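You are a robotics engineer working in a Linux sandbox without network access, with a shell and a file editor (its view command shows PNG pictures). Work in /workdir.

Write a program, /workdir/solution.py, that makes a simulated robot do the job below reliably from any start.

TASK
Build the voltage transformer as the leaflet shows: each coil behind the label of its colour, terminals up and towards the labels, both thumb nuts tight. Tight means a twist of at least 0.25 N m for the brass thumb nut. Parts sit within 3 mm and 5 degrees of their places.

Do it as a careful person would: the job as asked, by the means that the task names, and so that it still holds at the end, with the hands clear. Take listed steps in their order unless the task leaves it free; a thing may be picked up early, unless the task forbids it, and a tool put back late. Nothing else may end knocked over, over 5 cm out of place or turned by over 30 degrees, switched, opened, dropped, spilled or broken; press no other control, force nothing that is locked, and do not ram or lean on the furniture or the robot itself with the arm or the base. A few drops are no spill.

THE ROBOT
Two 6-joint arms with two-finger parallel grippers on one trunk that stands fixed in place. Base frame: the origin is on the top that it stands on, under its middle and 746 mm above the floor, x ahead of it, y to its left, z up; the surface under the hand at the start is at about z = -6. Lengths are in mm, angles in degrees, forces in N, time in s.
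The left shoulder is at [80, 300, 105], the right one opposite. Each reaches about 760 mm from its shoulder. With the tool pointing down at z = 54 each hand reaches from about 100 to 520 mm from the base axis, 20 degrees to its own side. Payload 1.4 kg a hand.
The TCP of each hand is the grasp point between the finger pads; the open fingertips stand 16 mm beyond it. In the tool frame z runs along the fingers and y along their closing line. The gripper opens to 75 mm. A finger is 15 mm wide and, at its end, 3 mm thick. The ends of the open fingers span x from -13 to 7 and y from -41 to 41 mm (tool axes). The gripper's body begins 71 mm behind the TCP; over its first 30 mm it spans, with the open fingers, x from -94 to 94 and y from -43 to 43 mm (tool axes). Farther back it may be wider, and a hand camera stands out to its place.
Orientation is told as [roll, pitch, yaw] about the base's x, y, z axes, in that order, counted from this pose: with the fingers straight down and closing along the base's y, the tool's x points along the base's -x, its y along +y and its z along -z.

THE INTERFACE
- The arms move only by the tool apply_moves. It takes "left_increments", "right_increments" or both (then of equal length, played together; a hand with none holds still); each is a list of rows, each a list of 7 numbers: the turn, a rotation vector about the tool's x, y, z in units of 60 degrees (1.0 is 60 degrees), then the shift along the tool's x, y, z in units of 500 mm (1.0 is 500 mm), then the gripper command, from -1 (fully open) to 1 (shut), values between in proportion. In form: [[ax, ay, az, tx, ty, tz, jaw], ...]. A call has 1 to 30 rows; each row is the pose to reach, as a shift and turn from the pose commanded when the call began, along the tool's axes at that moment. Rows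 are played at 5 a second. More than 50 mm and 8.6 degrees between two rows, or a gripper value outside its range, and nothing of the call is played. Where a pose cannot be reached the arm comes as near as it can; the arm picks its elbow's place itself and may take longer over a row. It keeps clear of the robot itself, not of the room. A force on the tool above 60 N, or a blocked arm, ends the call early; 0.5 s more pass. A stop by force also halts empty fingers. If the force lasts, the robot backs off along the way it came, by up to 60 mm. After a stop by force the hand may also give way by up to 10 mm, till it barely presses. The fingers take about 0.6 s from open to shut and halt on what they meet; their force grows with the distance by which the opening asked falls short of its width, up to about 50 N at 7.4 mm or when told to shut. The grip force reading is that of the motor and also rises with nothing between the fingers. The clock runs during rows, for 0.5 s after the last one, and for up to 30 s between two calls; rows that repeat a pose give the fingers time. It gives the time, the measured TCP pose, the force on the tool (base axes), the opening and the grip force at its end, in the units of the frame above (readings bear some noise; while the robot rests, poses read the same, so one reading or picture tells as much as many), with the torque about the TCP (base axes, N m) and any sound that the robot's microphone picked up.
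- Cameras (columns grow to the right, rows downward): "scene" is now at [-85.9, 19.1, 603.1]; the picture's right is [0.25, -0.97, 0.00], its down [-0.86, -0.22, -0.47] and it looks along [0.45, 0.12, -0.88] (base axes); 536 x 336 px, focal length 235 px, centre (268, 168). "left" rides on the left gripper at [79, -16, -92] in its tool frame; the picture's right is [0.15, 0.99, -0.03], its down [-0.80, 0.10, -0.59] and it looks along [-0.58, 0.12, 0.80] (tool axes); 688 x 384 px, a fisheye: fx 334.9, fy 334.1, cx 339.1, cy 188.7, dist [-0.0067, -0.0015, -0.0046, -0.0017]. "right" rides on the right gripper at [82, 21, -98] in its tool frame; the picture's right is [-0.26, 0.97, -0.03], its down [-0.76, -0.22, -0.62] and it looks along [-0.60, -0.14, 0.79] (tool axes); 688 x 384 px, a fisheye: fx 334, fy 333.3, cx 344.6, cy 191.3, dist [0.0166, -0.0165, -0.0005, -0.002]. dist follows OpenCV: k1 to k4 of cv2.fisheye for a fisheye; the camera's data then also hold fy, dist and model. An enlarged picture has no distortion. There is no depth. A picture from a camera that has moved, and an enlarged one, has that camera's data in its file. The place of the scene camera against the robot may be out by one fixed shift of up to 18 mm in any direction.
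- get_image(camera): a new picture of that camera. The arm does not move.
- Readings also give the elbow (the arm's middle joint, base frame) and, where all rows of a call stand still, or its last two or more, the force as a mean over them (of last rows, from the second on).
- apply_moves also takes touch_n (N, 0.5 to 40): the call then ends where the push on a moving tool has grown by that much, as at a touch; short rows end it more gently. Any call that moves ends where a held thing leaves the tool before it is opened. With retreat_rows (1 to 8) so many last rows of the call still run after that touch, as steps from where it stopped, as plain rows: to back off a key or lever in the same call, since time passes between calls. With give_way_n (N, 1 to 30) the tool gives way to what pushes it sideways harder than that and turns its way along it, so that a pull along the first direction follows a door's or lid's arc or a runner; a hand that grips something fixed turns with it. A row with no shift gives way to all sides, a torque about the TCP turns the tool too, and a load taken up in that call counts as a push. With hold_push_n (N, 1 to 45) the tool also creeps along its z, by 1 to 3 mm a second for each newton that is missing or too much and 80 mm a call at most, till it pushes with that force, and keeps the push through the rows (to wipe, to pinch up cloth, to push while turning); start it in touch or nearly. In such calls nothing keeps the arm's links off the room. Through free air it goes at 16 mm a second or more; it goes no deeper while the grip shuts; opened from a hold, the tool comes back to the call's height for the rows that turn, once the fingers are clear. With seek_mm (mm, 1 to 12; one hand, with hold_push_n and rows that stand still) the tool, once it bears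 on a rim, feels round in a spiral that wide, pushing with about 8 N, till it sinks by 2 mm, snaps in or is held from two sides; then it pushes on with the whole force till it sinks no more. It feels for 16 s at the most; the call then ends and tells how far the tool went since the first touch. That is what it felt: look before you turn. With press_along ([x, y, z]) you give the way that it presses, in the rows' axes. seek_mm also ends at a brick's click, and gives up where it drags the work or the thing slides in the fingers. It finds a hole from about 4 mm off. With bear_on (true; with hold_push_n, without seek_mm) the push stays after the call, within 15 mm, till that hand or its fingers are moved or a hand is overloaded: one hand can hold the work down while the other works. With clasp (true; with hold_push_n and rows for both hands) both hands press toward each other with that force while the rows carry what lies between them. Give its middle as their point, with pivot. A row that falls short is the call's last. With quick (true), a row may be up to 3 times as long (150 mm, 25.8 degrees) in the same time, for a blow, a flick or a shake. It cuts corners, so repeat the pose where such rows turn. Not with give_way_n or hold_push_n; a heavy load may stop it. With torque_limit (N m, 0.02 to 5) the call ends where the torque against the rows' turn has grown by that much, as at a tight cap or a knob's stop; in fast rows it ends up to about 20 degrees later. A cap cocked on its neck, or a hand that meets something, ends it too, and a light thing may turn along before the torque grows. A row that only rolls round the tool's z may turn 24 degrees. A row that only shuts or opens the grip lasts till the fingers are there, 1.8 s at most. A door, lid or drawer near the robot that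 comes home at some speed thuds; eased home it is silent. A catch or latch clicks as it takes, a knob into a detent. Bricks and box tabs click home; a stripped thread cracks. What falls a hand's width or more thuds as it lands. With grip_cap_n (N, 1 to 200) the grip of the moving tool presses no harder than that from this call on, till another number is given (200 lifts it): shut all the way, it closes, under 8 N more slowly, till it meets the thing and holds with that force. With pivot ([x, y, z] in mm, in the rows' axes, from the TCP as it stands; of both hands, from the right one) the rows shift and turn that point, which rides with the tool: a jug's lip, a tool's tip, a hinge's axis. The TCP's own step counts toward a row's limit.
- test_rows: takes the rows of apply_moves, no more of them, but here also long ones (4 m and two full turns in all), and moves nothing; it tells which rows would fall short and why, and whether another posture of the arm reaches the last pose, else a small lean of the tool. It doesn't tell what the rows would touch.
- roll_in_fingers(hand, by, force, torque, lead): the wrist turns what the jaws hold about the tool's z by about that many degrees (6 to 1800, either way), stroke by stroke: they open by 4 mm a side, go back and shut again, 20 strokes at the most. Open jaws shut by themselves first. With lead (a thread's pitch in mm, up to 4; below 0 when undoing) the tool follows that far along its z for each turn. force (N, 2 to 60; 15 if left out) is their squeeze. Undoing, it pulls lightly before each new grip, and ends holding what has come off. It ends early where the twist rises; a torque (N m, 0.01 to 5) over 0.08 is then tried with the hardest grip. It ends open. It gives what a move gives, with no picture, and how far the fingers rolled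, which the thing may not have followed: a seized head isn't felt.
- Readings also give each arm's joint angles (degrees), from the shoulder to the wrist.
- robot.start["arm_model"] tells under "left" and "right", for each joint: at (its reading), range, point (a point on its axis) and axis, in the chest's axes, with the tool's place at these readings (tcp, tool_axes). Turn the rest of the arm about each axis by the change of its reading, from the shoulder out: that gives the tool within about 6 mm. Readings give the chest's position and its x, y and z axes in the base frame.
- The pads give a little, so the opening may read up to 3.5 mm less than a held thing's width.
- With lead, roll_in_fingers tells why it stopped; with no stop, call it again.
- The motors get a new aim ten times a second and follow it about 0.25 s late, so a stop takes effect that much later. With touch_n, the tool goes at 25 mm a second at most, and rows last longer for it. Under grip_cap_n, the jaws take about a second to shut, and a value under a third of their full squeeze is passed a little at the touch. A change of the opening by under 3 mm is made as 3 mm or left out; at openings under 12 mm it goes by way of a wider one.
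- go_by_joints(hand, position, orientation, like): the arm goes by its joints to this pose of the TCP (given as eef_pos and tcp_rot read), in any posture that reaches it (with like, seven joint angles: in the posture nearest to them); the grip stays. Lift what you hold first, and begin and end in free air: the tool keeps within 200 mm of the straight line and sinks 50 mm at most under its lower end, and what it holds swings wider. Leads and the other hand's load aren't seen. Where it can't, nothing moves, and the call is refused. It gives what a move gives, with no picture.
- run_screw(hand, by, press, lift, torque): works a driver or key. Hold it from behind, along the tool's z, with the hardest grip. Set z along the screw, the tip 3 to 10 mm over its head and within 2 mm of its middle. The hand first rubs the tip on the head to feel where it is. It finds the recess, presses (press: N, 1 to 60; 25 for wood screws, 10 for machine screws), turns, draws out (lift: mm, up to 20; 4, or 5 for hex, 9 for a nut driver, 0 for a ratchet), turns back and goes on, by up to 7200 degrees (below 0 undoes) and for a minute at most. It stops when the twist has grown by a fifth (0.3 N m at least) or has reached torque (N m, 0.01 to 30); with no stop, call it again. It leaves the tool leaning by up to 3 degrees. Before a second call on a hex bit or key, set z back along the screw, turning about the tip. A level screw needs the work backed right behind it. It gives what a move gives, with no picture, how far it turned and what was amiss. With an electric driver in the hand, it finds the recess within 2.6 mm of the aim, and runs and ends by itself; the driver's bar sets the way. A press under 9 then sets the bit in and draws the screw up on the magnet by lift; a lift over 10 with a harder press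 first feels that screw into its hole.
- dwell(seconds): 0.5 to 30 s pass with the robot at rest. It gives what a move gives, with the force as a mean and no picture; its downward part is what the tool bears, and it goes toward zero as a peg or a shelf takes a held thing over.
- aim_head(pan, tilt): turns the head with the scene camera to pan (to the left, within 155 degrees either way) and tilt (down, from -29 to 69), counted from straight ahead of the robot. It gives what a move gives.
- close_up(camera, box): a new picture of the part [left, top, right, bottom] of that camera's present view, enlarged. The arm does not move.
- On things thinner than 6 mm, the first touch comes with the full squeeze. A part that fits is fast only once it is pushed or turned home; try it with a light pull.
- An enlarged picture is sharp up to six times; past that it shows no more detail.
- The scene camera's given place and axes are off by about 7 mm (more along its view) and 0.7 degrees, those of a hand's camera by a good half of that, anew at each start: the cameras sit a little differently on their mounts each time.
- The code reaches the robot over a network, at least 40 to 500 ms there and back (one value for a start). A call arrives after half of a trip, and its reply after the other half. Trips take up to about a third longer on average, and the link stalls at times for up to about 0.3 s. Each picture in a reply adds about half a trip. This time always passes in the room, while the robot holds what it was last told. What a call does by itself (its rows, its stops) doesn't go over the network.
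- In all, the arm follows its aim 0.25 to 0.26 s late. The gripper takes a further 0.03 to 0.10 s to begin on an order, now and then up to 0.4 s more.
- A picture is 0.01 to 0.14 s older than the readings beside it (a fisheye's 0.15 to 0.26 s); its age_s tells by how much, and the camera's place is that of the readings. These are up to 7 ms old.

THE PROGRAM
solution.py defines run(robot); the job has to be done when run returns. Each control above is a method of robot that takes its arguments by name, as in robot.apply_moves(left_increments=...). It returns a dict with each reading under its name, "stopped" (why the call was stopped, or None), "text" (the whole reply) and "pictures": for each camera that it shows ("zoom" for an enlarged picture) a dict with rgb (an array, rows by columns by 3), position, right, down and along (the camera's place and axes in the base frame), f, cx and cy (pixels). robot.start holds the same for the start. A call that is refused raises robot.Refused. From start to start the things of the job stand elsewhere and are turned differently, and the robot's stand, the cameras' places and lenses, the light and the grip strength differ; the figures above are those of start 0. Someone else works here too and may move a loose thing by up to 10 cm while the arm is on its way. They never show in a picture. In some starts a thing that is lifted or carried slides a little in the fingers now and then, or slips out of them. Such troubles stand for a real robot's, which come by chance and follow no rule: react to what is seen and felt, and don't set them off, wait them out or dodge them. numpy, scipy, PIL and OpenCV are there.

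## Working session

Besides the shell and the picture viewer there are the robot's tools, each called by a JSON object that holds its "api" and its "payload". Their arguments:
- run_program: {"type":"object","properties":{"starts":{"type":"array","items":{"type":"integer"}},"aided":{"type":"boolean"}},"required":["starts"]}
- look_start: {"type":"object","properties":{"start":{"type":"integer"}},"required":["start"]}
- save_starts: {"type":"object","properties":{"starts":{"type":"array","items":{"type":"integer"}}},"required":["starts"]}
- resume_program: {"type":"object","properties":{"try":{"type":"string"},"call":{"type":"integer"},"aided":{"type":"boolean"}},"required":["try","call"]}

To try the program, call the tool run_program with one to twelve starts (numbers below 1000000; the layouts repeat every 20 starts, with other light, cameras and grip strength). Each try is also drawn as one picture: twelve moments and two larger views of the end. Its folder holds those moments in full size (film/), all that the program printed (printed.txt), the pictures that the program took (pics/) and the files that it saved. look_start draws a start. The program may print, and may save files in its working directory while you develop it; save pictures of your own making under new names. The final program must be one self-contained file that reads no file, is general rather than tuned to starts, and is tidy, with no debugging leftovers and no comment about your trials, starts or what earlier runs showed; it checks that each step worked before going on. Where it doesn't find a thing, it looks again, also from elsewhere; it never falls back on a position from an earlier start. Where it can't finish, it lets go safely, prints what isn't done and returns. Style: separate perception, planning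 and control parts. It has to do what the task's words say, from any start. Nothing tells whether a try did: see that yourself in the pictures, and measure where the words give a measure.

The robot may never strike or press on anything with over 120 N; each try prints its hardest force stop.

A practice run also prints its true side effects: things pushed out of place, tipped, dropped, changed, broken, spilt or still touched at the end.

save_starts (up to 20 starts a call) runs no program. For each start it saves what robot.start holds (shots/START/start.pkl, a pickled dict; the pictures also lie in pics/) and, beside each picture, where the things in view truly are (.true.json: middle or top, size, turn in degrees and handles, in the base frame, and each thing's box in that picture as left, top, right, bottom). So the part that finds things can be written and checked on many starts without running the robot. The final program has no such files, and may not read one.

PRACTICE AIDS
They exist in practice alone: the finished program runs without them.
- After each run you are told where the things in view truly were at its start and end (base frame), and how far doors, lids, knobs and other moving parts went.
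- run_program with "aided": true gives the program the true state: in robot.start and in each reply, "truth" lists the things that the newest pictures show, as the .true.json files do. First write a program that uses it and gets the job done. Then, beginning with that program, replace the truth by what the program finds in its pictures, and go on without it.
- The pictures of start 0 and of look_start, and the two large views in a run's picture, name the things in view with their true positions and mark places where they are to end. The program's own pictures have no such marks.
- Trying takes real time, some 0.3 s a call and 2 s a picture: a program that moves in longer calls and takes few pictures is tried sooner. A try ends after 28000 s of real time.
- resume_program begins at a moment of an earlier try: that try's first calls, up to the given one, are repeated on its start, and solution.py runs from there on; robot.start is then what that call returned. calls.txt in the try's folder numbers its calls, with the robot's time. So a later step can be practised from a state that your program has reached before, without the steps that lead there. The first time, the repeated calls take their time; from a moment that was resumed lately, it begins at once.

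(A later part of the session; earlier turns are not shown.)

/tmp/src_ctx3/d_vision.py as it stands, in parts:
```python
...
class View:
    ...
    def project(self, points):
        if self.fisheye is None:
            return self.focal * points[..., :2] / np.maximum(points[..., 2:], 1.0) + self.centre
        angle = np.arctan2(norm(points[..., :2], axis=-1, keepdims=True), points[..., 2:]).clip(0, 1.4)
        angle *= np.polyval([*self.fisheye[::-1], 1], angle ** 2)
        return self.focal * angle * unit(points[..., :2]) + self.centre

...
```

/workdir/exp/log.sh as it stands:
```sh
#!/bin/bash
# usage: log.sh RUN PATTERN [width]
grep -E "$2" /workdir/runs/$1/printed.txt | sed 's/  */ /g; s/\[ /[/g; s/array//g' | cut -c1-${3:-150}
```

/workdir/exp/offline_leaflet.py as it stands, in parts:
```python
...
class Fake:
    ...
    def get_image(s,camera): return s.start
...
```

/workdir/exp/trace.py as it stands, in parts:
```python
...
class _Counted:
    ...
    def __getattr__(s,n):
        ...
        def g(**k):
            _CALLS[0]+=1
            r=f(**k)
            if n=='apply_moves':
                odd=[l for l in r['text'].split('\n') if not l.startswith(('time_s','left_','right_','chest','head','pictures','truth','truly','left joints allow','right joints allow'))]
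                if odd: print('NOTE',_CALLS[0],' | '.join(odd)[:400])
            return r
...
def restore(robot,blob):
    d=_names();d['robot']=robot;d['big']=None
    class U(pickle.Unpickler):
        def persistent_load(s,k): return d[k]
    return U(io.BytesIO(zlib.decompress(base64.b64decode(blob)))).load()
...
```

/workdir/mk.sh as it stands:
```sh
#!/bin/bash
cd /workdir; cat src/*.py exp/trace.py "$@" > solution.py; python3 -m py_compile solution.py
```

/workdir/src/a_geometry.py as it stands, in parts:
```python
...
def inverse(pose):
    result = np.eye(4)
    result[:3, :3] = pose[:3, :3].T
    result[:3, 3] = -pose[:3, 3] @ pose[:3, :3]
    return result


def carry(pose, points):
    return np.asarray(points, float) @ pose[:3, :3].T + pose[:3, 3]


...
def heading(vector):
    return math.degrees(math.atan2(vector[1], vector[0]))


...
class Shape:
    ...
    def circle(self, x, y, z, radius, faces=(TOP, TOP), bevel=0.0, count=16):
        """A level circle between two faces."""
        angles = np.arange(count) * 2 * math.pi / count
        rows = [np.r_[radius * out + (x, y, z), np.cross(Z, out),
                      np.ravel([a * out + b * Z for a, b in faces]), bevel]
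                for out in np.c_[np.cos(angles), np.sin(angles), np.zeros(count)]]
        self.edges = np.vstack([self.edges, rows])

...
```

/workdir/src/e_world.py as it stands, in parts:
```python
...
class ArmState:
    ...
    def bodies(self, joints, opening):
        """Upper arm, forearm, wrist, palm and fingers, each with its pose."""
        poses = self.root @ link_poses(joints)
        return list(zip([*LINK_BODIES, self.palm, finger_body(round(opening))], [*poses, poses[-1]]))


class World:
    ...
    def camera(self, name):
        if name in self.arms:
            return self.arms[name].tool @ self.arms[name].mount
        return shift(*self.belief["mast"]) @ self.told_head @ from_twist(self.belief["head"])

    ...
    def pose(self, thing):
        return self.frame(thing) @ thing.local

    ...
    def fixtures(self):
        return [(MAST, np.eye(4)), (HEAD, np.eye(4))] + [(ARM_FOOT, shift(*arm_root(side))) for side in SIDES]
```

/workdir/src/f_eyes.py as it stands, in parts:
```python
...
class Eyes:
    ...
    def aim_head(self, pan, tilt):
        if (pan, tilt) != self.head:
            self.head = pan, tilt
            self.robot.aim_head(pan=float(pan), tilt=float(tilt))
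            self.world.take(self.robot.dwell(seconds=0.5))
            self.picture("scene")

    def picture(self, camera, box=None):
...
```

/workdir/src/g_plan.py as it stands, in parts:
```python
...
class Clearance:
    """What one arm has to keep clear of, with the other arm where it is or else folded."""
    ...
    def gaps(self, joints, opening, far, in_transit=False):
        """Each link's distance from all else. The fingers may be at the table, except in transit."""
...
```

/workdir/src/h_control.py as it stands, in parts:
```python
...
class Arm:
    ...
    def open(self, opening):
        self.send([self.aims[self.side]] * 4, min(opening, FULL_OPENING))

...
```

```bash
cd /workdir && for s in 12; do echo == $s; exp/log.sh 024_start$s "Setback|SLIP|NOTE|guard|route|seated|stroke|drag|EXC|Stopped|clear" 200; done
```

```text
== 12
66s drag left [590.61 30.5 88.28] [-53.77 26.63 0. ] [-29.4 34.55 2.72 -102.06 10.81 5.06]
Setback with the collar: the core isn't where it was
83s drag right [591.66 27.83 88.27] [-52.21 -29.56 0. ] [21.51 52.32 -30.37 -76.24 45.32 26.21]
97s dragging [0.26 0.18 0.76] [-8.8, -2.6, 1.1]
99s dragging [-5.98 -0.95 -0.04] [15.5, 6.2, 0.5]
103s dragging [-7.45 -1.5 -0.34] [10.1, 4.7, -0.3]
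106s dragging [-7.69 -0.78 -0.32] [13.1, 6.0, -1.8]
109s dragging [-5.86 -0.78 -0.1 ] [13.9, 5.0, -0.1]
116s drag left [545.18 3.14 92.29] [-51.61 30.6 0. ] [-33.14 42.14 -27.26 -55.31 9.11 10.54]
Setback with the collar: the arm has no clear path
127s drag right [547.76 -1.98 90.08] [-52.44 -29.15 0. ] [22.65 43.26 -23.46 -62.11 37.09 32.75]
146s dragging [-0.21 0.25 -0.54] [-3.0, -1.6, 3.4]
149s dragging [-5.87 -3.51 -0.76] [14.0, 5.4, 1.7]
153s dragging [-8.25 -3.64 -0.86] [13.1, 6.4, 1.4]
156s dragging [-7.54 -2.62 -1.06] [12.9, 5.2, 0.7]
159s dragging [-8.29 -2.71 -0.86] [8.8, 4.3, -0.1]
166s drag left [503.31 -25.99 87.85] [-48.94 34.7 0. ] [-40.83 26.5 15.08 -105.47 18.07 8.66]
181s dragging [0.13 0.06 0.12] [-8.3, 5.3, 0.8]
184s dragging [-2.34 3.42 -1.29] [9.5, -7.9, 0.3]
187s dragging [-3.12 3.91 -0.94] [9.5, -7.2, -0.6]
190s dragging [-3.6 5.45 -1.46] [10.9, -7.3, 0.1]
193s dragging [-3.1 4.79 -1.44] [11.0, -6.9, -0.4]
199s drag right [625.06 -178.86 20.29] [-58.59 -12.92 0. ] [5.37 44.26 -6.38 -86.05 13.04 -38.99]
215s dragging [3.34 0.82 3.71] [-6.4, -1.0, 1.7]
216s dragging [-2.57 -1.1 2.66] [9.4, 1.0, -0.4]
218s dragging [-4.34 -0.76 1.84] [9.6, 0.9, -0.9]
220s dragging [-4.19 -2.1 1.31] [7.7, 1.1, -0.6]
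222s dragging [-5.51 -1.94 0.79] [9.0, 1.1, 0.0]
229s route collar 3.9 156 [('right', ([586., -185.]), 24, 1.1, 0), ('right', ([140., 120.]), 24, 0.4, 0), ('right', ([140., 120.]), 42, 0.4, 0), ('right', ([523., -24.]), 42, 2.0, 12)]
245s route collar 2.6 207 [('right', ([140., 120.]), 24, 0.1, 0), ('right', ([140., 120.]), 42, 0.7, 0), ('right', ([523., -24.]), 42, 1.8, 12)]
262s route collar 2.5 31 [('right', ([139., 119.]), 42, 0.4, 0), ('right', ([523., -24.]), 42, 2.1, 12)]
279s route collar 1.7 1 [('right', ([523., -24.]), 42, 1.7, 12)]
342s seated collar True [0.38 0.46 -0.16 -0.12 -0.49 0.6 ]
354s route collar 2.8 64 [('left', ([147., -155.]), 30, 0.6, 0), ('left', ([459., 3.]), 30, 2.2, 23)]
Setback with the collar: the collar isn't where it was
380s route collar 2.0 30 [('left', ([235., -179.]), 42, 0.5, 0), ('left', ([459., 3.]), 42, 1.5, 12)]
396s route collar 1.2 1 [('left', ([459., 3.]), 42, 1.2, 12)]
453s seated collar True [-0.09 0.04 -0.12 -0.37 -0.35 0.32]
463s route blue coil 1.8 38 [('right', ([458., -220.]), 18, 0.2, 0), ('right', ([200., 80.]), 18, 0.1, 0), ('right', ([200., 80.]), 48, 0.6, 0), ('right', ([523., -24.]), 48, 0.9, 0)]
481s route blue coil 1.5 28 [('right', ([200., 80.]), 18, 0.1, 0), ('right', ([200., 80.]), 48, 0.6, 0), ('right', ([523., -24.]), 48, 0.9, 0)]
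501s route blue coil 1.4 5 [('right', ([199., 79.]), 48, 0.6, 0), ('right', ([523., -24.]), 48, 0.9, 0)]
518s route blue coil 0.6 1 [('right', ([523., -24.]), 47, 0.6, 0)]
609s seated blue coil True [-0.04 0.13 0.62 -0.08 0.94 0.22]
619s route red coil 1.0 129 [('left', ([271., -31.]), 12, 0.1, 0), ('left', ([300., 120.]), 12, 0.1, 0), ('left', ([300., 120.]), 36, 0.3, 0), ('left', ([459., 3.]), 36, 0.4, 0)]
637s route red coil 0.8 55 [('left', ([300., 120.]), 12, 0.1, 0), ('left', ([300., 120.]), 36, 0.3, 0), ('left', ([459., 3.]), 36, 0.4, 0)]
656s route red coil 0.7 3 [('left', ([298., 121.]), 36, 0.3, 0), ('left', ([459., 3.]), 36, 0.4, 0)]
673s route red coil 0.2 1 [('left', ([459., 3.]), 37, 0.2, 0)]
744s seated red coil True [0.12 0.51 0.03 -0.55 -0.02 0.22]
752s route yoke 6.0 8 [('right', ([656., -322.]), 48, 3.0, 0), ('right', ([491., -11.]), 48, 3.0, 0)]
771s route yoke 3.8 1 [('right', ([491., -11.]), 48, 3.8, 0)]
NOTE 562 right hand out of reach, approached as far as the arm can: row 1 (row 1: the arm can't take that pose from this posture; short by 0.0 mm and 4.0 degrees)
847s seated yoke True [0.31 -0.38 0.62 0.02 -0.11 0.39]
NOTE 564 right hand out of reach, approached as far as the arm can: row 9 (row 9: joint 4 at its end (1 is at the shoulder); short by 8.0 mm and 0.0 degrees)
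Setback with the yoke: the arm doesn't get there
856s route clamp bar 2.3 13 [('left', ([344., -144.]), 36, 0.3, 0), ('left', ([491., -11.]), 36, 1.9, 0)]
869s route clamp bar 1.6 1 [('left', ([491., -11.]), 36, 1.6, 0)]
932s seated clamp bar True [0.02 -0. -0.42 0.3 0.05 0.58]
938s route thumb nut 2.4 118 [('left', ([88., 35.]), 42, 0.5, 0), ('left', ([523., -25.]), 42, 1.9, 0)]
955s route thumb nut 1.7 3 [('left', ([523., -25.]), 42, 1.7, 0)]
980s seated thumb nut True [0.51 -0.01 0. -0.41 -0.21 6.12]
981s stroke right 54.0 54.0
1827s drag right [746.25 -158.05 21.09] [-58.78 -12.02 0. ] [13.15 65.81 -34.44 -90.32 7.34 83.97]
1839s dragging [-1.17 -0.64 -2.87] [0.1, 1.6, 3.9]
1840s dragging [-5.97 -3.67 -4.38] [12.0, 2.7, -0.6]
1842s dragging [-0.04 -1.44 5.88] [12.1, 2.9, -2.9]
1843s dragging [-0.9 -2.01 4.52] [10.6, 2.6, -3.9]
1844s dragging [-1.08 -0.82 4.64] [9.6, 2.6, -3.8]
Setback with the thumb nut: the thumb nut isn't where it was
1863s drag right [746.75 -157.59 21.3 ] [-58.8 -11.95 0. ] [12.94 66.26 -35.86 -92.87 -19.29 -59.7 ]
1876s dragging [0.44 -0.17 -2.59] [-12.7, -2.7, 3.5]
1878s dragging [-3.49 -0.96 -3.91] [11.7, 2.2, -0.4]
1880s dragging [-1.7 1.28 4.63] [12.2, 2.7, -4.2]
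1881s dragging [0.02 1.5 6.24] [11.1, 1.9, -2.1]
1882s dragging [-0.45 0.48 6.34] [10.3, 1.8, -2.3]
Setback with the thumb nut: the thumb nut isn't where it was
1912s drag right [731.62 -167.41 31.68] [-58.83 -11.8 0. ] [8.86 59.61 -18.44 -105.12 -6.78 -93.4 ]
1922s dragging [-1.9 -0.84 -2.12] [-9.1, -2.0, 4.5]
1923s dragging [-2.91 0.04 0.73] [9.4, 1.1, -4.1]
1924s dragging [0.11 0.23 6.87] [9.1, 1.5, -3.2]
1925s dragging [-0.11 0.06 7.58] [9.4, 0.6, -4.2]
1927s dragging [-0.37 2.08 6.36] [7.2, 1.7, -4.0]
Setback with the thumb nut: the thumb nut isn't where it was
1944s drag right [747.86 -157.09 21.81] [-58.8 -11.95 0. ] [14.62 69.07 -43.72 -79.79 -28.15 -88.38]
1955s dragging [-1.55 -0.09 -1.76] [-11.5, -2.7, 3.1]
1957s dragging [-5.69 -1.75 -3.15] [13.4, 2.5, 0.4]
1959s dragging [-3.44 -0.07 2.19] [9.9, 2.9, -3.0]
1960s dragging [-0.52 1.07 7.11] [10.9, 3.1, -1.7]
1962s dragging [-1.06 -0.25 6.83] [11.1, 2.7, -2.2]
Setback with the thumb nut: the thumb nut isn't where it was
1983s drag right [732.92 -162.8 35.54] [-58.82 -11.85 0. ] [14.53 63.93 -38.24 -84.82 -2.62 48.14]
1996s dragging [0.14 -0.38 -3.3 ] [-3.5, 0.1, 2.7]
1997s dragging [-5. -1.3 -3.55] [11.8, 2.6, 0.1]
1999s dragging [-1.48 -1.25 4.21] [12.1, 2.7, -3.0]
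2000s dragging [0.45 -0.62 6.7 ] [11.1, 2.7, -2.3]
2002s dragging [-0.49 0.6 5.36] [10.7, 2.6, -2.5]
Setback with the thumb nut: the thumb nut isn't where it was
2021s drag right [717.38 -161.66 21.28] [-58.85 -11.67 0. ] [20.53 68.59 -40.97 -83.16 -24.93 63.94]
2036s dragging [-1.33 -0.19 -3.06] [-0.2, 0.9, 3.1]
2038s dragging [-7.05 -2.35 -5.89] [12.9, 4.7, -1.0]
2039s dragging [-1.01 1.27 4.76] [10.0, 4.0, -3.3]
2040s dragging [-1.6 1.3 4.77] [11.3, 3.5, -2.9]
2042s dragging [-0.86 0.67 5.07] [10.4, 3.8, -3.3]
Setback with the thumb nut: the thumb nut isn't where it was
2061s drag right [718.4 -173.07 23.45] [-58.85 -11.69 0. ] [17.16 64.9 -38.54 -74.37 -11.96 89.3 ]
2076s dragging [-2.21 -1.67 -4.23] [-13.5, -4.8, 1.4]
2078s dragging [-7.2 -1.72 -5.21] [11.5, 3.3, -0.9]
2079s dragging [-4.47 -0.66 -1.6 ] [7.2, 3.2, -0.4]
2080s dragging [-1.42 1.27 5.36] [11.3, 2.2, -2.9]
2081s dragging [-0.21 1.38 4.39] [9.1, 4.2, -3.2]
Setback with the thumb nut: the thumb nut isn't where it was
2101s drag right [699.36 -173.79 31.02] [-58.84 -11.76 0. ] [6.95 53.54 -8.01 -114.64 4.1 -48.71]
2112s dragging [-0.64 -2.07 -3.8 ] [-9.3, -2.0, 3.5]
2114s dragging [-2.43 -1.82 0.16] [6.7, 0.2, -2.8]
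2115s dragging [0.23 -2.54 6.38] [8.1, 0.7, -2.9]
2117s dragging [-0.24 -2.18 3.66] [8.2, 1.0, -4.2]
2118s dragging [1.01 -2.13 4.77] [8.1, 0.8, -3.0]
Setback with the thumb nut: the thumb nut isn't where it was
2138s drag right [701.42 -171.08 34.11] [-58.85 -11.71 0. ] [9.4 58.32 -33.37 -79.11 1.6 -19.15]
2150s dragging [-1.93 -1.25 -4.4 ] [0.3, 0.8, 3.6]
2152s dragging [-4.63 -1.21 -0.6 ] [9.0, 2.3, -0.4]
2153s dragging [-1.58 1.17 2.72] [9.8, 2.5, -0.7]
2154s dragging [-1.25 0.25 3.8 ] [9.9, 1.8, -1.4]
2155s dragging [-0.51 -0.13 4.6 ] [10.4, 1.3, -1.3]
Setback with the thumb nut: the thumb nut isn't where it was
2175s drag right [700.22 -176.44 33.8 ] [-58.85 -11.7 0. ] [6.39 53.24 -11.23 -101.68 31.23 86.19]
2187s dragging [-2.05 -0.43 -2.95] [0.7, 0.2, 3.3]
2189s dragging [-3.07 -0.12 1.17] [9.8, 0.7, -3.7]
2190s dragging [0.36 -0.75 4.45] [5.1, 0.9, -3.7]
2191s dragging [-1.79 -0.24 5.4 ] [8.7, 2.3, -4.3]
2192s dragging [-0.83 0.51 5.33] [8.7, 1.2, -4.0]
Setback with the thumb nut: the thumb nut isn't where it was
Stopped, as the thumb nut couldn't be fitted. Not fitted: thumb nut.
```

```bash
cd /workdir && sed -i "s/'right joints allow'))\]/'right joints allow','hardest press','stops so far'))]/" exp/trace.py && echo 'grep -E "$2" /workdir/runs/$1/printed.txt | sed "s/  */ /g; s/\[ /[/g; s/array//g" | cut -c1-${3:-150} | head -${4:-40}' > exp/log.sh && ls runs/024_start16 | grep -v '^v' ; sed -n 186,193p runs/024_start16/calls.txt | cut -c1-300; grep -n -B12 "NOTE 190" runs/024_start16/printed.txt | cut -c1-420; ls runs/024_start16/pics | grep -E "^(18|19)" | head -30 | tr '\n' ' '
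```

```text
calls.txt
cp_042_fit.bin
cp_096_fit.bin
cp_180_fit.bin
cp_190_fit.bin
cp_261_fit.bin
cp_320_fit.bin
cp_338_fit.bin
cp_355_fit.bin
cp_372_fit.bin
cp_389_fit.bin
cp_406_fit.bin
cp_423_fit.bin
cp_440_fit.bin
cp_457_fit.bin
cp_474_fit.bin
film
film.png
pics
printed.txt
solution.py
186 227.9 s close_up
187 228.3 s close_up
188 228.6 s close_up
189 229.3 s test_rows
190 232.2 s apply_moves
191 234.3 s apply_moves
192 234.5 s close_up
193 234.9 s close_up
243-      miss [-0.13  0.04 -0.07  0.15  0.34 -0.09] chi 0
244-  [115] follow blue coil scene sup 0.96 n 252 col 0.75 d [-0.04  0.06 -0.03 -0.18  0.16 -0.28]
245-      miss [-0.04  0.06 -0.03 -0.18  0.16 -0.28] chi 0
246-  [116] follow thumb nut scene sup 0.83 n 109 col 0.89 d [-0.33  0.43  0.   -0.11 -0.24 -0.51]
247-      miss [-0.33  0.43  0.   -0.11 -0.24 -0.51] chi 0
248-  [117] follow thumb nut scene sup 0.83 n 89 col 0.91 d [ 0.06 -0.18 -0.    0.09 -0.01  0.13]
249-      miss [ 0.06 -0.18 -0.    0.09 -0.01  0.13] chi 0
250-  [118] follow clamp bar scene sup 0.99 n 182 col 0.96 d [ 0.11  0.13 -0.07  0.06 -0.05 -0.1 ]
251-      miss [ 0.11  0.13 -0.07  0.06 -0.05 -0.1 ] chi 0
252-  [119] follow yoke scene sup 0.98 n 161 col 0.83 d [ 0.01 -0.12  0.03  0.04 -0.15 -0.69]
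253-      miss [ 0.01 -0.12  0.03  0.04 -0.15 -0.69] chi 0
254-280s route blue coil 1.4 14 [('left', array([184., 164.]), 30, 0.8, 0), ('left', array([401., 133.]), 30, 0.6, 0)]
255:NOTE 190 the left forearm leant on something, up to 89 N | hardest press of base, trunk or arm so far: 88 N | stops so far: 1 | stopped in row 11 (left hand): the arm was blocked (forearm on something outside); the commanded pose is now the measured one
180_zoom.json 180_zoom.png 181_zoom.json 181_zoom.png 184_zoom.json 184_zoom.png 186_zoom.json 186_zoom.png 188_zoom.json 188_zoom.png 190_zoom.json 190_zoom.png 192_zoom.json 192_zoom.png 195_zoom.json 195_zoom.png 197_zoom.json 197_zoom.png 199_zoom.json 199_zoom.png 
```

```bash
cd /workdir && cat exp/res.sh && cat > exp/t8.py <<'E'
def overlay(f,name,cam='scene',box=None):
    w=f.world
    v=f.eyes.picture(cam,box)
    im=cv2.resize(v.rgb.astype(np.uint8)[...,::-1].copy(),None,fx=2,fy=2,interpolation=cv2.INTER_CUBIC)
    cv2.imwrite(name+'_raw.png',im)
    back=inverse(w.camera(cam))
    B=[(t.shape.body,w.pose(t)) for t in w.things if t.place]+[b for a in w.arms.values() for b in a.bodies(a.joints,a.opening)]+w.fixtures()[:1]+w.fixtures()[2:]
    for b,p in B:
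        P=carry(back@p,b.points);P=P[P[:,2]>30]
        for u,vv in (v.project(P)+.5)*2-.5:
            if abs(u)<4000 and abs(vv)<4000: cv2.circle(im,(int(u),int(vv)),1,(255,0,255),-1)
    cv2.imwrite(name+'.png',im)
def _run(robot):
    f,kind,seat=restore(robot,_BLOB)
    w=f.world;a=w.arms['left']
    print(a.joints,Clearance(w,'left').gaps(a.joints,75,80,True),w.pose(w.leaflet)[:3,3],heading(w.pose(w.leaflet)[:3,0]))
    f.eyes.aim_head(45,45)
    overlay(f,'o1')
E
exp/res.sh runs/024_start16/cp_190_fit.bin exp/t8.py
```

```text
#!/bin/bash
# res.sh checkpoint-file experiment.py
cd /workdir; echo "_BLOB='$(cat $1)'" > /tmp/blob.py; ./mk.sh /tmp/blob.py $2
```

{"api": "resume_program", "payload": {"try": "024_start16", "call": 190, "aided": true}}

```text
start 16: the program ran to its end; ended at 236 s after 4 calls; force stops 0; side effects: none; picture: runs/025_start16/film.png
truly, at the start (base frame, mm): transformer core middle [398.0, 171.0, 65.0], turned -77.0 degrees; pressboard collar middle [253.0, 10.0, -5.0], turned 4.0 degrees; red coil middle [604.0, 186.0, 21.0], turned -30.0 degrees; pressboard collar middle [368.0, 3.0, -5.0], turned 111.0 degrees; blue coil middle [189.0, 165.0, 21.0], turned -116.0 degrees; iron yoke middle [-6.0, 158.0, 3.0], turned -30.0 degrees; clamp bar middle [448.0, -28.0, -5.0], turned -127.0 degrees; brass thumb nut middle [37.0, 75.0, -3.0], turned 6.0 degrees; brass thumb nut middle [778.0, 289.0, -3.0], turned 28.0 degrees; transformer leaflet middle [356.0, 406.0, 123.0], turned 13.0 degrees
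truly, at the end (base frame, mm): transformer core middle [398.0, 171.0, 65.0], turned -77.0 degrees; pressboard collar middle [391.0, 206.0, 34.0], turned -77.0 degrees; red coil middle [604.0, 186.0, 21.0], turned -30.0 degrees; pressboard collar middle [406.0, 137.0, 34.0], turned 102.0 degrees; blue coil middle [189.0, 165.0, 21.0], turned -116.0 degrees; clamp bar middle [448.0, -28.0, -5.0], turned -127.0 degrees; brass thumb nut middle [778.0, 289.0, -3.0], turned 28.0 degrees; transformer leaflet middle [356.0, 406.0, 123.0], turned 13.0 degrees
                                                                                                                                                                                                                                                                                                                                                                                                                                                                                                                                                                                                                                                                                                                                                                                                                                                                                                                                                                                                                                                                                                                                                                                                                                                                                                                                                                                                                                                                                                                                                                                                                                                                                                                                                                                                                                                                                                              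                                                                                                                                                                                                                                                                                                                                                                                                                                                                                                                                                                                                                                                                                    .
```

```bash
cd /workdir && head -c 400 runs/025_start16/printed.txt; python3 -c "
import cv2,numpy as np
a=cv2.imread('runs/025_start16/o1_raw.png');b=cv2.imread('runs/025_start16/o1.png')
cv2.imwrite('/tmp/m.png',np.vstack([a,b]))"
```

```text
[-34.35 -48.59  24.16 -35.48  11.22  12.23] [48.91 80.   80.   80.   80.  ] [354.47 400.89  -6.71] 12.793021218009407
                                                                                                                                                                                                                                                                                          
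```

View /tmp/m.png

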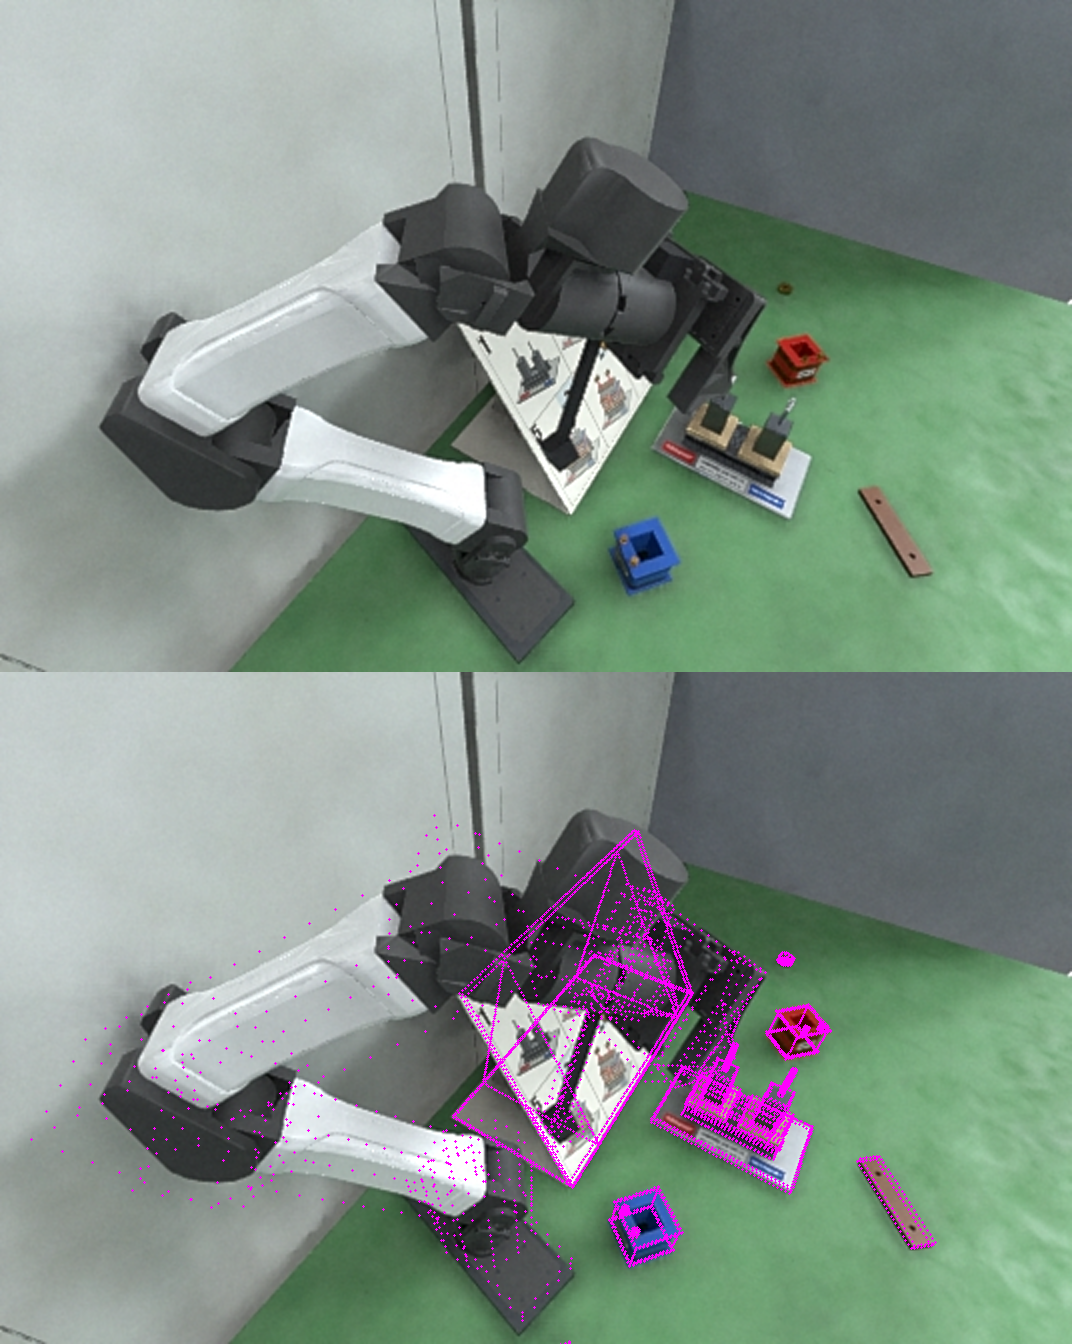

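```bash
cd /workdir && cat > exp/t9.py <<'E'
def _run(robot):
    out=[]
    for pan in (-150,-90,-30,30,90,150):
        robot.aim_head(pan=float(pan),tilt=50.);robot.dwell(seconds=.5)
        out.append(robot.get_image(camera='scene')['pictures']['scene'])
    pickle.dump(out,open('pano.bin','wb'))
E
./mk.sh exp/t9.py
```

```text
(no output)
```

{"api": "run_program", "payload": {"starts": [0,1,2,3,4,5,6,7,8,9], "aided": true}}

```text
start 0: the program ran to its end; ended at 21 s after 18 calls; force stops 0; side effects: none; picture: runs/026_start0/film.png
truly, at the start (base frame, mm): transformer core middle [281.0, 62.0, 69.0], turned 142.0 degrees; pressboard collar middle [575.0, 327.0, -1.0], turned -91.0 degrees; red coil middle [143.0, -97.0, 25.0], turned -111.0 degrees; pressboard collar middle [87.0, 101.0, -1.0], turned -153.0 degrees; blue coil middle [454.0, 105.0, 25.0], turned -15.0 degrees; iron yoke middle [441.0, 237.0, 7.0], turned -80.0 degrees; clamp bar middle [-2.0, 163.0, -1.0], turned -172.0 degrees; brass thumb nut middle [330.0, 165.0, 1.0], turned 63.0 degrees; brass thumb nut middle [55.0, -106.0, 1.0], turned 36.0 degrees; transformer leaflet middle [482.0, -98.0, 127.0], turned -141.0 degrees
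truly, at the end (base frame, mm): transformer core middle [281.0, 62.0, 69.0], turned 142.0 degrees; pressboard collar middle [575.0, 327.0, -1.0], turned -91.0 degrees; blue coil middle [454.0, 105.0, 25.0], turned -15.0 degrees; iron yoke middle [441.0, 237.0, 7.0], turned -80.0 degrees; brass thumb nut middle [330.0, 165.0, 1.0], turned 63.0 degrees; transformer leaflet middle [482.0, -98.0, 127.0], turned -141.0 degrees
                                                                                                                                                                                                                                                                                                                                                                                                                                                                                                                                                                                                                                                                                                                                                                                                                                                                                                                                                                                                                                                                                                                                                                                                                                                                                                                                                                                                                                                                                                                                                                                                                                                                                                                                                                                                                                                                                                                                                                                                                                                  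                                                                                                                                                                                                                                                                                                                                                                                                                                                                                                                                                .

start 1: the program ran to its end; ended at 19 s after 18 calls; force stops 0; side effects: none; picture: runs/026_start1/film.png
truly, at the start (base frame, mm): transformer core middle [180.0, -166.0, 67.0], turned 85.0 degrees; pressboard collar middle [283.0, 148.0, -4.0], turned -67.0 degrees; red coil middle [430.0, 58.0, 23.0], turned -110.0 degrees; pressboard collar middle [382.0, -49.0, -4.0], turned 175.0 degrees; blue coil middle [424.0, -181.0, 23.0], turned 110.0 degrees; iron yoke middle [91.0, -67.0, 5.0], turned 97.0 degrees; clamp bar middle [540.0, -415.0, -4.0], turned -34.0 degrees; brass thumb nut middle [413.0, 225.0, -2.0], turned -115.0 degrees; brass thumb nut middle [290.0, -372.0, -2.0], turned 41.0 degrees; transformer leaflet middle [590.0, -112.0, 124.0], turned -88.0 degrees
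truly, at the end (base frame, mm): pressboard collar middle [283.0, 148.0, -4.0], turned -67.0 degrees; red coil middle [430.0, 58.0, 23.0], turned -110.0 degrees; pressboard collar middle [382.0, -49.0, -4.0], turned 175.0 degrees; blue coil middle [424.0, -181.0, 23.0], turned 110.0 degrees; clamp bar middle [540.0, -415.0, -4.0], turned -34.0 degrees; brass thumb nut middle [413.0, 225.0, -2.0], turned -115.0 degrees; brass thumb nut middle [290.0, -372.0, -2.0], turned 41.0 degrees; transformer leaflet middle [590.0, -112.0, 124.0], turned -88.0 degrees
                                                                                                                                                                                                                                                                                                                                                                                                                                                                                                                                                                                                                                                                                                                                                                                                                                                                                                                                                                                                                                                                                                                                                                                                                                                                                                                                                                                                                                                                                                                                                                                                                                                                                                                                                                                                                                                                                                           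                                                                                                                                                                                                                                                                                                                                                                                                                                                                                                                                                                                                                                                                                       .

start 2: the program ran to its end; ended at 21 s after 18 calls; force stops 0; side effects: none; picture: runs/026_start2/film.png
truly, at the start (base frame, mm): transformer core middle [405.0, -216.0, 75.0], turned 10.0 degrees; pressboard collar middle [209.0, -292.0, 4.0], turned -168.0 degrees; red coil middle [521.0, -313.0, 31.0], turned -56.0 degrees; pressboard collar middle [587.0, -426.0, 4.0], turned -135.0 degrees; blue coil middle [318.0, -88.0, 31.0], turned 148.0 degrees; iron yoke middle [148.0, -149.0, 13.0], turned 63.0 degrees; clamp bar middle [389.0, -514.0, 4.0], turned -141.0 degrees; brass thumb nut middle [87.0, 14.0, 6.0], turned 77.0 degrees; brass thumb nut middle [688.0, -352.0, 6.0], turned -53.0 degrees; transformer leaflet middle [576.0, -68.0, 132.0], turned -47.0 degrees
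truly, at the end (base frame, mm): transformer core middle [405.0, -216.0, 75.0], turned 10.0 degrees; pressboard collar middle [209.0, -292.0, 4.0], turned -168.0 degrees; red coil middle [521.0, -313.0, 31.0], turned -56.0 degrees; pressboard collar middle [587.0, -426.0, 4.0], turned -135.0 degrees; blue coil middle [318.0, -88.0, 31.0], turned 148.0 degrees; iron yoke middle [148.0, -149.0, 13.0], turned 63.0 degrees; clamp bar middle [389.0, -514.0, 4.0], turned -141.0 degrees; brass thumb nut middle [688.0, -352.0, 6.0], turned -53.0 degrees; transformer leaflet middle [576.0, -68.0, 132.0], turned -47.0 degrees
                                                                                                                                                                                                                                                                                                                                                                                                                                                                                                                                                                                                                                                                                                                                                                                                                                                                                                                                                                                                                                                                                                                                                                                                                                                                                                                                                                                                                                                                                                                                                                                                                                                                                                                                                                                                                                             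                                                                                                                                                                                                                                                                                                                                                                                                                                                                                                                                                                                                                                                                                                                                                     .

start 3: the program ran to its end; ended at 18 s after 18 calls; force stops 0; side effects: none; picture: runs/026_start3/film.png
truly, at the start (base frame, mm): transformer core middle [296.0, -214.0, 75.0], turned -49.0 degrees; pressboard collar middle [154.0, 54.0, 4.0], turned 117.0 degrees; red coil middle [534.0, -231.0, 31.0], turned 8.0 degrees; pressboard collar middle [253.0, -337.0, 4.0], turned -157.0 degrees; blue coil middle [240.0, -24.0, 31.0], turned -17.0 degrees; iron yoke middle [436.0, -131.0, 13.0], turned -9.0 degrees; clamp bar middle [427.0, -397.0, 4.0], turned 129.0 degrees; brass thumb nut middle [75.0, -87.0, 6.0], turned -101.0 degrees; brass thumb nut middle [585.0, -396.0, 6.0], turned 55.0 degrees; transformer leaflet middle [526.0, -7.0, 132.0], turned -39.0 degrees
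truly, at the end (base frame, mm): transformer core middle [296.0, -214.0, 75.0], turned -49.0 degrees; pressboard collar middle [154.0, 54.0, 4.0], turned 117.0 degrees; red coil middle [534.0, -231.0, 31.0], turned 8.0 degrees; pressboard collar middle [253.0, -337.0, 4.0], turned -157.0 degrees; blue coil middle [240.0, -24.0, 31.0], turned -17.0 degrees; iron yoke middle [436.0, -131.0, 13.0], turned -9.0 degrees; clamp bar middle [427.0, -397.0, 4.0], turned 129.0 degrees; brass thumb nut middle [585.0, -396.0, 6.0], turned 55.0 degrees; transformer leaflet middle [526.0, -7.0, 132.0], turned -39.0 degrees
                                                                                                                                                                                                                                                                                                                                                                                                                                                                                                                                                                                                                                                                                                                                                                                                                                                                                                                                                                                                                                                                                                                                                                                                                                                                                                                                                                                                                                                                                                                                                                                                                                                                                                                                                                                                                                                    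                                                                                                                                                                                                                                                                                                                                                                                                                                                                                                                                                                                                                                                                                                                                              .

start 4: the program ran to its end; ended at 20 s after 18 calls; force stops 0; side effects: none; picture: runs/026_start4/film.png
truly, at the start (base frame, mm): transformer core middle [206.0, 213.0, 71.0], turned 74.0 degrees; pressboard collar middle [393.0, -173.0, 0.0], turned -73.0 degrees; red coil middle [390.0, 243.0, 27.0], turned 165.0 degrees; pressboard collar middle [267.0, -115.0, 0.0], turned 31.0 degrees; blue coil middle [454.0, -29.0, 27.0], turned -98.0 degrees; iron yoke middle [364.0, 94.0, 9.0], turned 44.0 degrees; clamp bar middle [141.0, -186.0, 0.0], turned -57.0 degrees; brass thumb nut middle [330.0, 486.0, 2.0], turned 75.0 degrees; brass thumb nut middle [422.0, 85.0, 2.0], turned 132.0 degrees; transformer leaflet middle [618.0, 54.0, 129.0], turned -100.0 degrees
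truly, at the end (base frame, mm): transformer core middle [206.0, 213.0, 71.0], turned 74.0 degrees; pressboard collar middle [393.0, -173.0, 0.0], turned -73.0 degrees; red coil middle [390.0, 243.0, 27.0], turned 165.0 degrees; pressboard collar middle [267.0, -115.0, 0.0], turned 31.0 degrees; blue coil middle [454.0, -29.0, 27.0], turned -98.0 degrees; iron yoke middle [364.0, 94.0, 9.0], turned 44.0 degrees; brass thumb nut middle [330.0, 486.0, 2.0], turned 75.0 degrees; brass thumb nut middle [422.0, 85.0, 2.0], turned 132.0 degrees; transformer leaflet middle [618.0, 54.0, 129.0], turned -100.0 degrees
                                                                                                                                                                                                                                                                                                                                                                                                                                                                                                                                                                                                                                                                                                                                                                                                                                                                                                                                                                                                                                                                                                                                                                                                                                                                                                                                                                                                                                                                                                                                                                                                                                                                                                                                                                                                                                                    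                                                                                                                                                                                                                                                                                                                                                                                                                                                                                                                                                                                                                                                                                                                                              .

start 5: the program ran to its end; ended at 19 s after 18 calls; force stops 0; side effects: none; picture: runs/026_start5/film.png
truly, at the start (base frame, mm): transformer core middle [426.0, -184.0, 69.0], turned -33.0 degrees; pressboard collar middle [111.0, -134.0, -1.0], turned -74.0 degrees; red coil middle [571.0, -283.0, 25.0], turned 175.0 degrees; pressboard collar middle [256.0, -331.0, -1.0], turned -64.0 degrees; blue coil middle [308.0, -5.0, 25.0], turned -19.0 degrees; iron yoke middle [226.0, 70.0, 7.0], turned 60.0 degrees; clamp bar middle [505.0, -400.0, -1.0], turned 19.0 degrees; brass thumb nut middle [119.0, 72.0, 1.0], turned 178.0 degrees; brass thumb nut middle [776.0, -347.0, 1.0], turned 61.0 degrees; transformer leaflet middle [562.0, 8.0, 127.0], turned -33.0 degrees
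truly, at the end (base frame, mm): transformer core middle [426.0, -184.0, 69.0], turned -33.0 degrees; red coil middle [571.0, -283.0, 25.0], turned 175.0 degrees; pressboard collar middle [256.0, -331.0, -1.0], turned -64.0 degrees; blue coil middle [308.0, -5.0, 25.0], turned -19.0 degrees; iron yoke middle [226.0, 70.0, 7.0], turned 60.0 degrees; clamp bar middle [505.0, -400.0, -1.0], turned 19.0 degrees; brass thumb nut middle [776.0, -347.0, 1.0], turned 61.0 degrees; transformer leaflet middle [562.0, 8.0, 127.0], turned -33.0 degrees
                                                                                                                                                                                                                                                                                                                                                                                                                                                                                                                                                                                                                                                                                                                                                                                                                                                                                                                                                                                                                                                                                                                                                                                                                                                                                                                                                                                                                                                                                                                                                                                                                                                                                                                                                                                                                                                                                                                          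                                                                                                                                                                                                                                                                                                                                                                                                                                                                                                                                                                                                                                                                        .

start 6: the program ran to its end; ended at 25 s after 18 calls; force stops 0; side effects: none; picture: runs/026_start6/film.png
truly, at the start (base frame, mm): transformer core middle [215.0, 43.0, 70.0], turned 2.0 degrees; pressboard collar middle [170.0, 185.0, 0.0], turned 156.0 degrees; red coil middle [320.0, 159.0, 26.0], turned -118.0 degrees; pressboard collar middle [391.0, 38.0, 0.0], turned -158.0 degrees; blue coil middle [329.0, -185.0, 26.0], turned -91.0 degrees; iron yoke middle [418.0, 290.0, 8.0], turned 67.0 degrees; clamp bar middle [223.0, -265.0, 0.0], turned 122.0 degrees; brass thumb nut middle [222.0, 271.0, 2.0], turned 139.0 degrees; brass thumb nut middle [292.0, -375.0, 2.0], turned -21.0 degrees; transformer leaflet middle [607.0, 103.0, 128.0], turned -90.0 degrees
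truly, at the end (base frame, mm): transformer core middle [215.0, 43.0, 70.0], turned 2.0 degrees; red coil middle [320.0, 159.0, 26.0], turned -118.0 degrees; pressboard collar middle [391.0, 38.0, 0.0], turned -158.0 degrees; blue coil middle [329.0, -185.0, 26.0], turned -91.0 degrees; iron yoke middle [418.0, 290.0, 8.0], turned 67.0 degrees; clamp bar middle [223.0, -265.0, 0.0], turned 122.0 degrees; brass thumb nut middle [222.0, 271.0, 2.0], turned 139.0 degrees; brass thumb nut middle [292.0, -375.0, 2.0], turned -21.0 degrees; transformer leaflet middle [607.0, 103.0, 128.0], turned -90.0 degrees
                                                                                                                                                                                                                                                                                                                                                                                                                                                                                                                                                                                                                                                                                                                                                                                                                                                                                                                                                                                                                                                                                                                                                                                                                                                                                                                                                                                                                                                                                                                                                                                                                                                                                                                                                                                                                                                        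                                                                                                                                                                                                                                                                                                                                                                                                                                                                                                                                                                                                                                                                                                                                          .

start 7: the program ran to its end; ended at 23 s after 18 calls; force stops 0; side effects: none; picture: runs/026_start7/film.png
truly, at the start (base frame, mm): transformer core middle [150.0, 91.0, 71.0], turned 85.0 degrees; pressboard collar middle [342.0, 169.0, 1.0], turned -12.0 degrees; red coil middle [299.0, 268.0, 27.0], turned 174.0 degrees; pressboard collar middle [287.0, -270.0, 1.0], turned -47.0 degrees; blue coil middle [349.0, 60.0, 27.0], turned -75.0 degrees; iron yoke middle [320.0, 360.0, 9.0], turned -4.0 degrees; clamp bar middle [337.0, -90.0, 1.0], turned -82.0 degrees; brass thumb nut middle [277.0, 441.0, 3.0], turned 110.0 degrees; brass thumb nut middle [300.0, -203.0, 3.0], turned -67.0 degrees; transformer leaflet middle [553.0, 135.0, 129.0], turned -91.0 degrees
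truly, at the end (base frame, mm): pressboard collar middle [342.0, 169.0, 1.0], turned -12.0 degrees; red coil middle [299.0, 268.0, 27.0], turned 174.0 degrees; pressboard collar middle [287.0, -270.0, 1.0], turned -47.0 degrees; blue coil middle [349.0, 60.0, 27.0], turned -75.0 degrees; iron yoke middle [320.0, 360.0, 9.0], turned -4.0 degrees; clamp bar middle [337.0, -90.0, 1.0], turned -82.0 degrees; brass thumb nut middle [277.0, 441.0, 3.0], turned 110.0 degrees; brass thumb nut middle [300.0, -203.0, 3.0], turned -67.0 degrees; transformer leaflet middle [553.0, 135.0, 129.0], turned -91.0 degrees
                                                                                                                                                                                                                                                                                                                                                                                                                                                                                                                                                                                                                                                                                                                                                                                                                                                                                                                                                                                                                                                                                                                                                                                                                                                                                                                                                                                                                                                                                                                                                                                                                                                                                                                                                                                                                                                        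                                                                                                                                                                                                                                                                                                                                                                                                                                                                                                                                                                                                                                                                                                                                          .

start 8: the program ran to its end; ended at 22 s after 18 calls; force stops 0; side effects: none; picture: runs/026_start8/film.png
truly, at the start (base frame, mm): transformer core middle [368.0, -202.0, 72.0], turned 144.0 degrees; pressboard collar middle [243.0, 70.0, 2.0], turned 51.0 degrees; red coil middle [496.0, -371.0, 28.0], turned -22.0 degrees; pressboard collar middle [419.0, -579.0, 2.0], turned 51.0 degrees; blue coil middle [202.0, -103.0, 28.0], turned -61.0 degrees; iron yoke middle [350.0, -2.0, 10.0], turned 97.0 degrees; clamp bar middle [672.0, -408.0, 2.0], turned -166.0 degrees; brass thumb nut middle [93.0, 16.0, 4.0], turned -124.0 degrees; brass thumb nut middle [570.0, -539.0, 4.0], turned 90.0 degrees; transformer leaflet middle [573.0, -10.0, 130.0], turned -47.0 degrees
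truly, at the end (base frame, mm): transformer core middle [368.0, -202.0, 72.0], turned 144.0 degrees; pressboard collar middle [243.0, 70.0, 2.0], turned 51.0 degrees; red coil middle [496.0, -371.0, 28.0], turned -22.0 degrees; pressboard collar middle [419.0, -579.0, 2.0], turned 51.0 degrees; blue coil middle [202.0, -103.0, 28.0], turned -61.0 degrees; iron yoke middle [350.0, -2.0, 10.0], turned 97.0 degrees; clamp bar middle [672.0, -408.0, 2.0], turned -166.0 degrees; brass thumb nut middle [570.0, -539.0, 4.0], turned 90.0 degrees; transformer leaflet middle [573.0, -10.0, 130.0], turned -47.0 degrees
                                                                                                                                                                                                                                                                                                                                                                                                                                                                                                                                                                                                                                                                                                                                                                                                                                                                                                                                                                                                                                                                                                                                                                                                                                                                                                                                                                                                                                                                                                                                                                                                                                                                                                                                                                                                                                                    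                                                                                                                                                                                                                                                                                                                                                                                                                                                                                                                                                                                                                                                                                                                                              .

start 9: the program ran to its end; ended at 18 s after 18 calls; force stops 0; side effects: none; picture: runs/026_start9/film.png
truly, at the start (base frame, mm): transformer core middle [385.0, -202.0, 71.0], turned -39.0 degrees; pressboard collar middle [454.0, -112.0, 0.0], turned 91.0 degrees; red coil middle [174.0, -83.0, 27.0], turned 8.0 degrees; pressboard collar middle [282.0, -447.0, 0.0], turned -103.0 degrees; blue coil middle [491.0, -319.0, 27.0], turned -11.0 degrees; iron yoke middle [227.0, -278.0, 9.0], turned 12.0 degrees; clamp bar middle [686.0, -213.0, 0.0], turned -134.0 degrees; brass thumb nut middle [247.0, 51.0, 2.0], turned -40.0 degrees; brass thumb nut middle [579.0, -155.0, 2.0], turned 8.0 degrees; transformer leaflet middle [530.0, 54.0, 128.0], turned -39.0 degrees
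truly, at the end (base frame, mm): transformer core middle [385.0, -202.0, 71.0], turned -39.0 degrees; pressboard collar middle [454.0, -112.0, 0.0], turned 91.0 degrees; red coil middle [174.0, -83.0, 27.0], turned 8.0 degrees; pressboard collar middle [282.0, -447.0, 0.0], turned -103.0 degrees; blue coil middle [491.0, -319.0, 27.0], turned -11.0 degrees; iron yoke middle [227.0, -278.0, 9.0], turned 12.0 degrees; clamp bar middle [686.0, -213.0, 0.0], turned -134.0 degrees; brass thumb nut middle [247.0, 51.0, 2.0], turned -40.0 degrees; brass thumb nut middle [579.0, -155.0, 2.0], turned 8.0 degrees; transformer leaflet middle [530.0, 54.0, 128.0], turned -39.0 degrees
                                                                                                                                                                                                                                                                                                                                                                                                                                                                                                                                                                                                                                                                                                                                                                                                                                                                                                                                                                                                                                                                                                                                                                                                                                                                                                                                                                                                                                                                                                                                                                                                                                                                                                                                                                                   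                                                                                                                                                                                                                                                                                                                                                                                                                                                                                                                                                                                                                                                                                                                                                                                                               .
```

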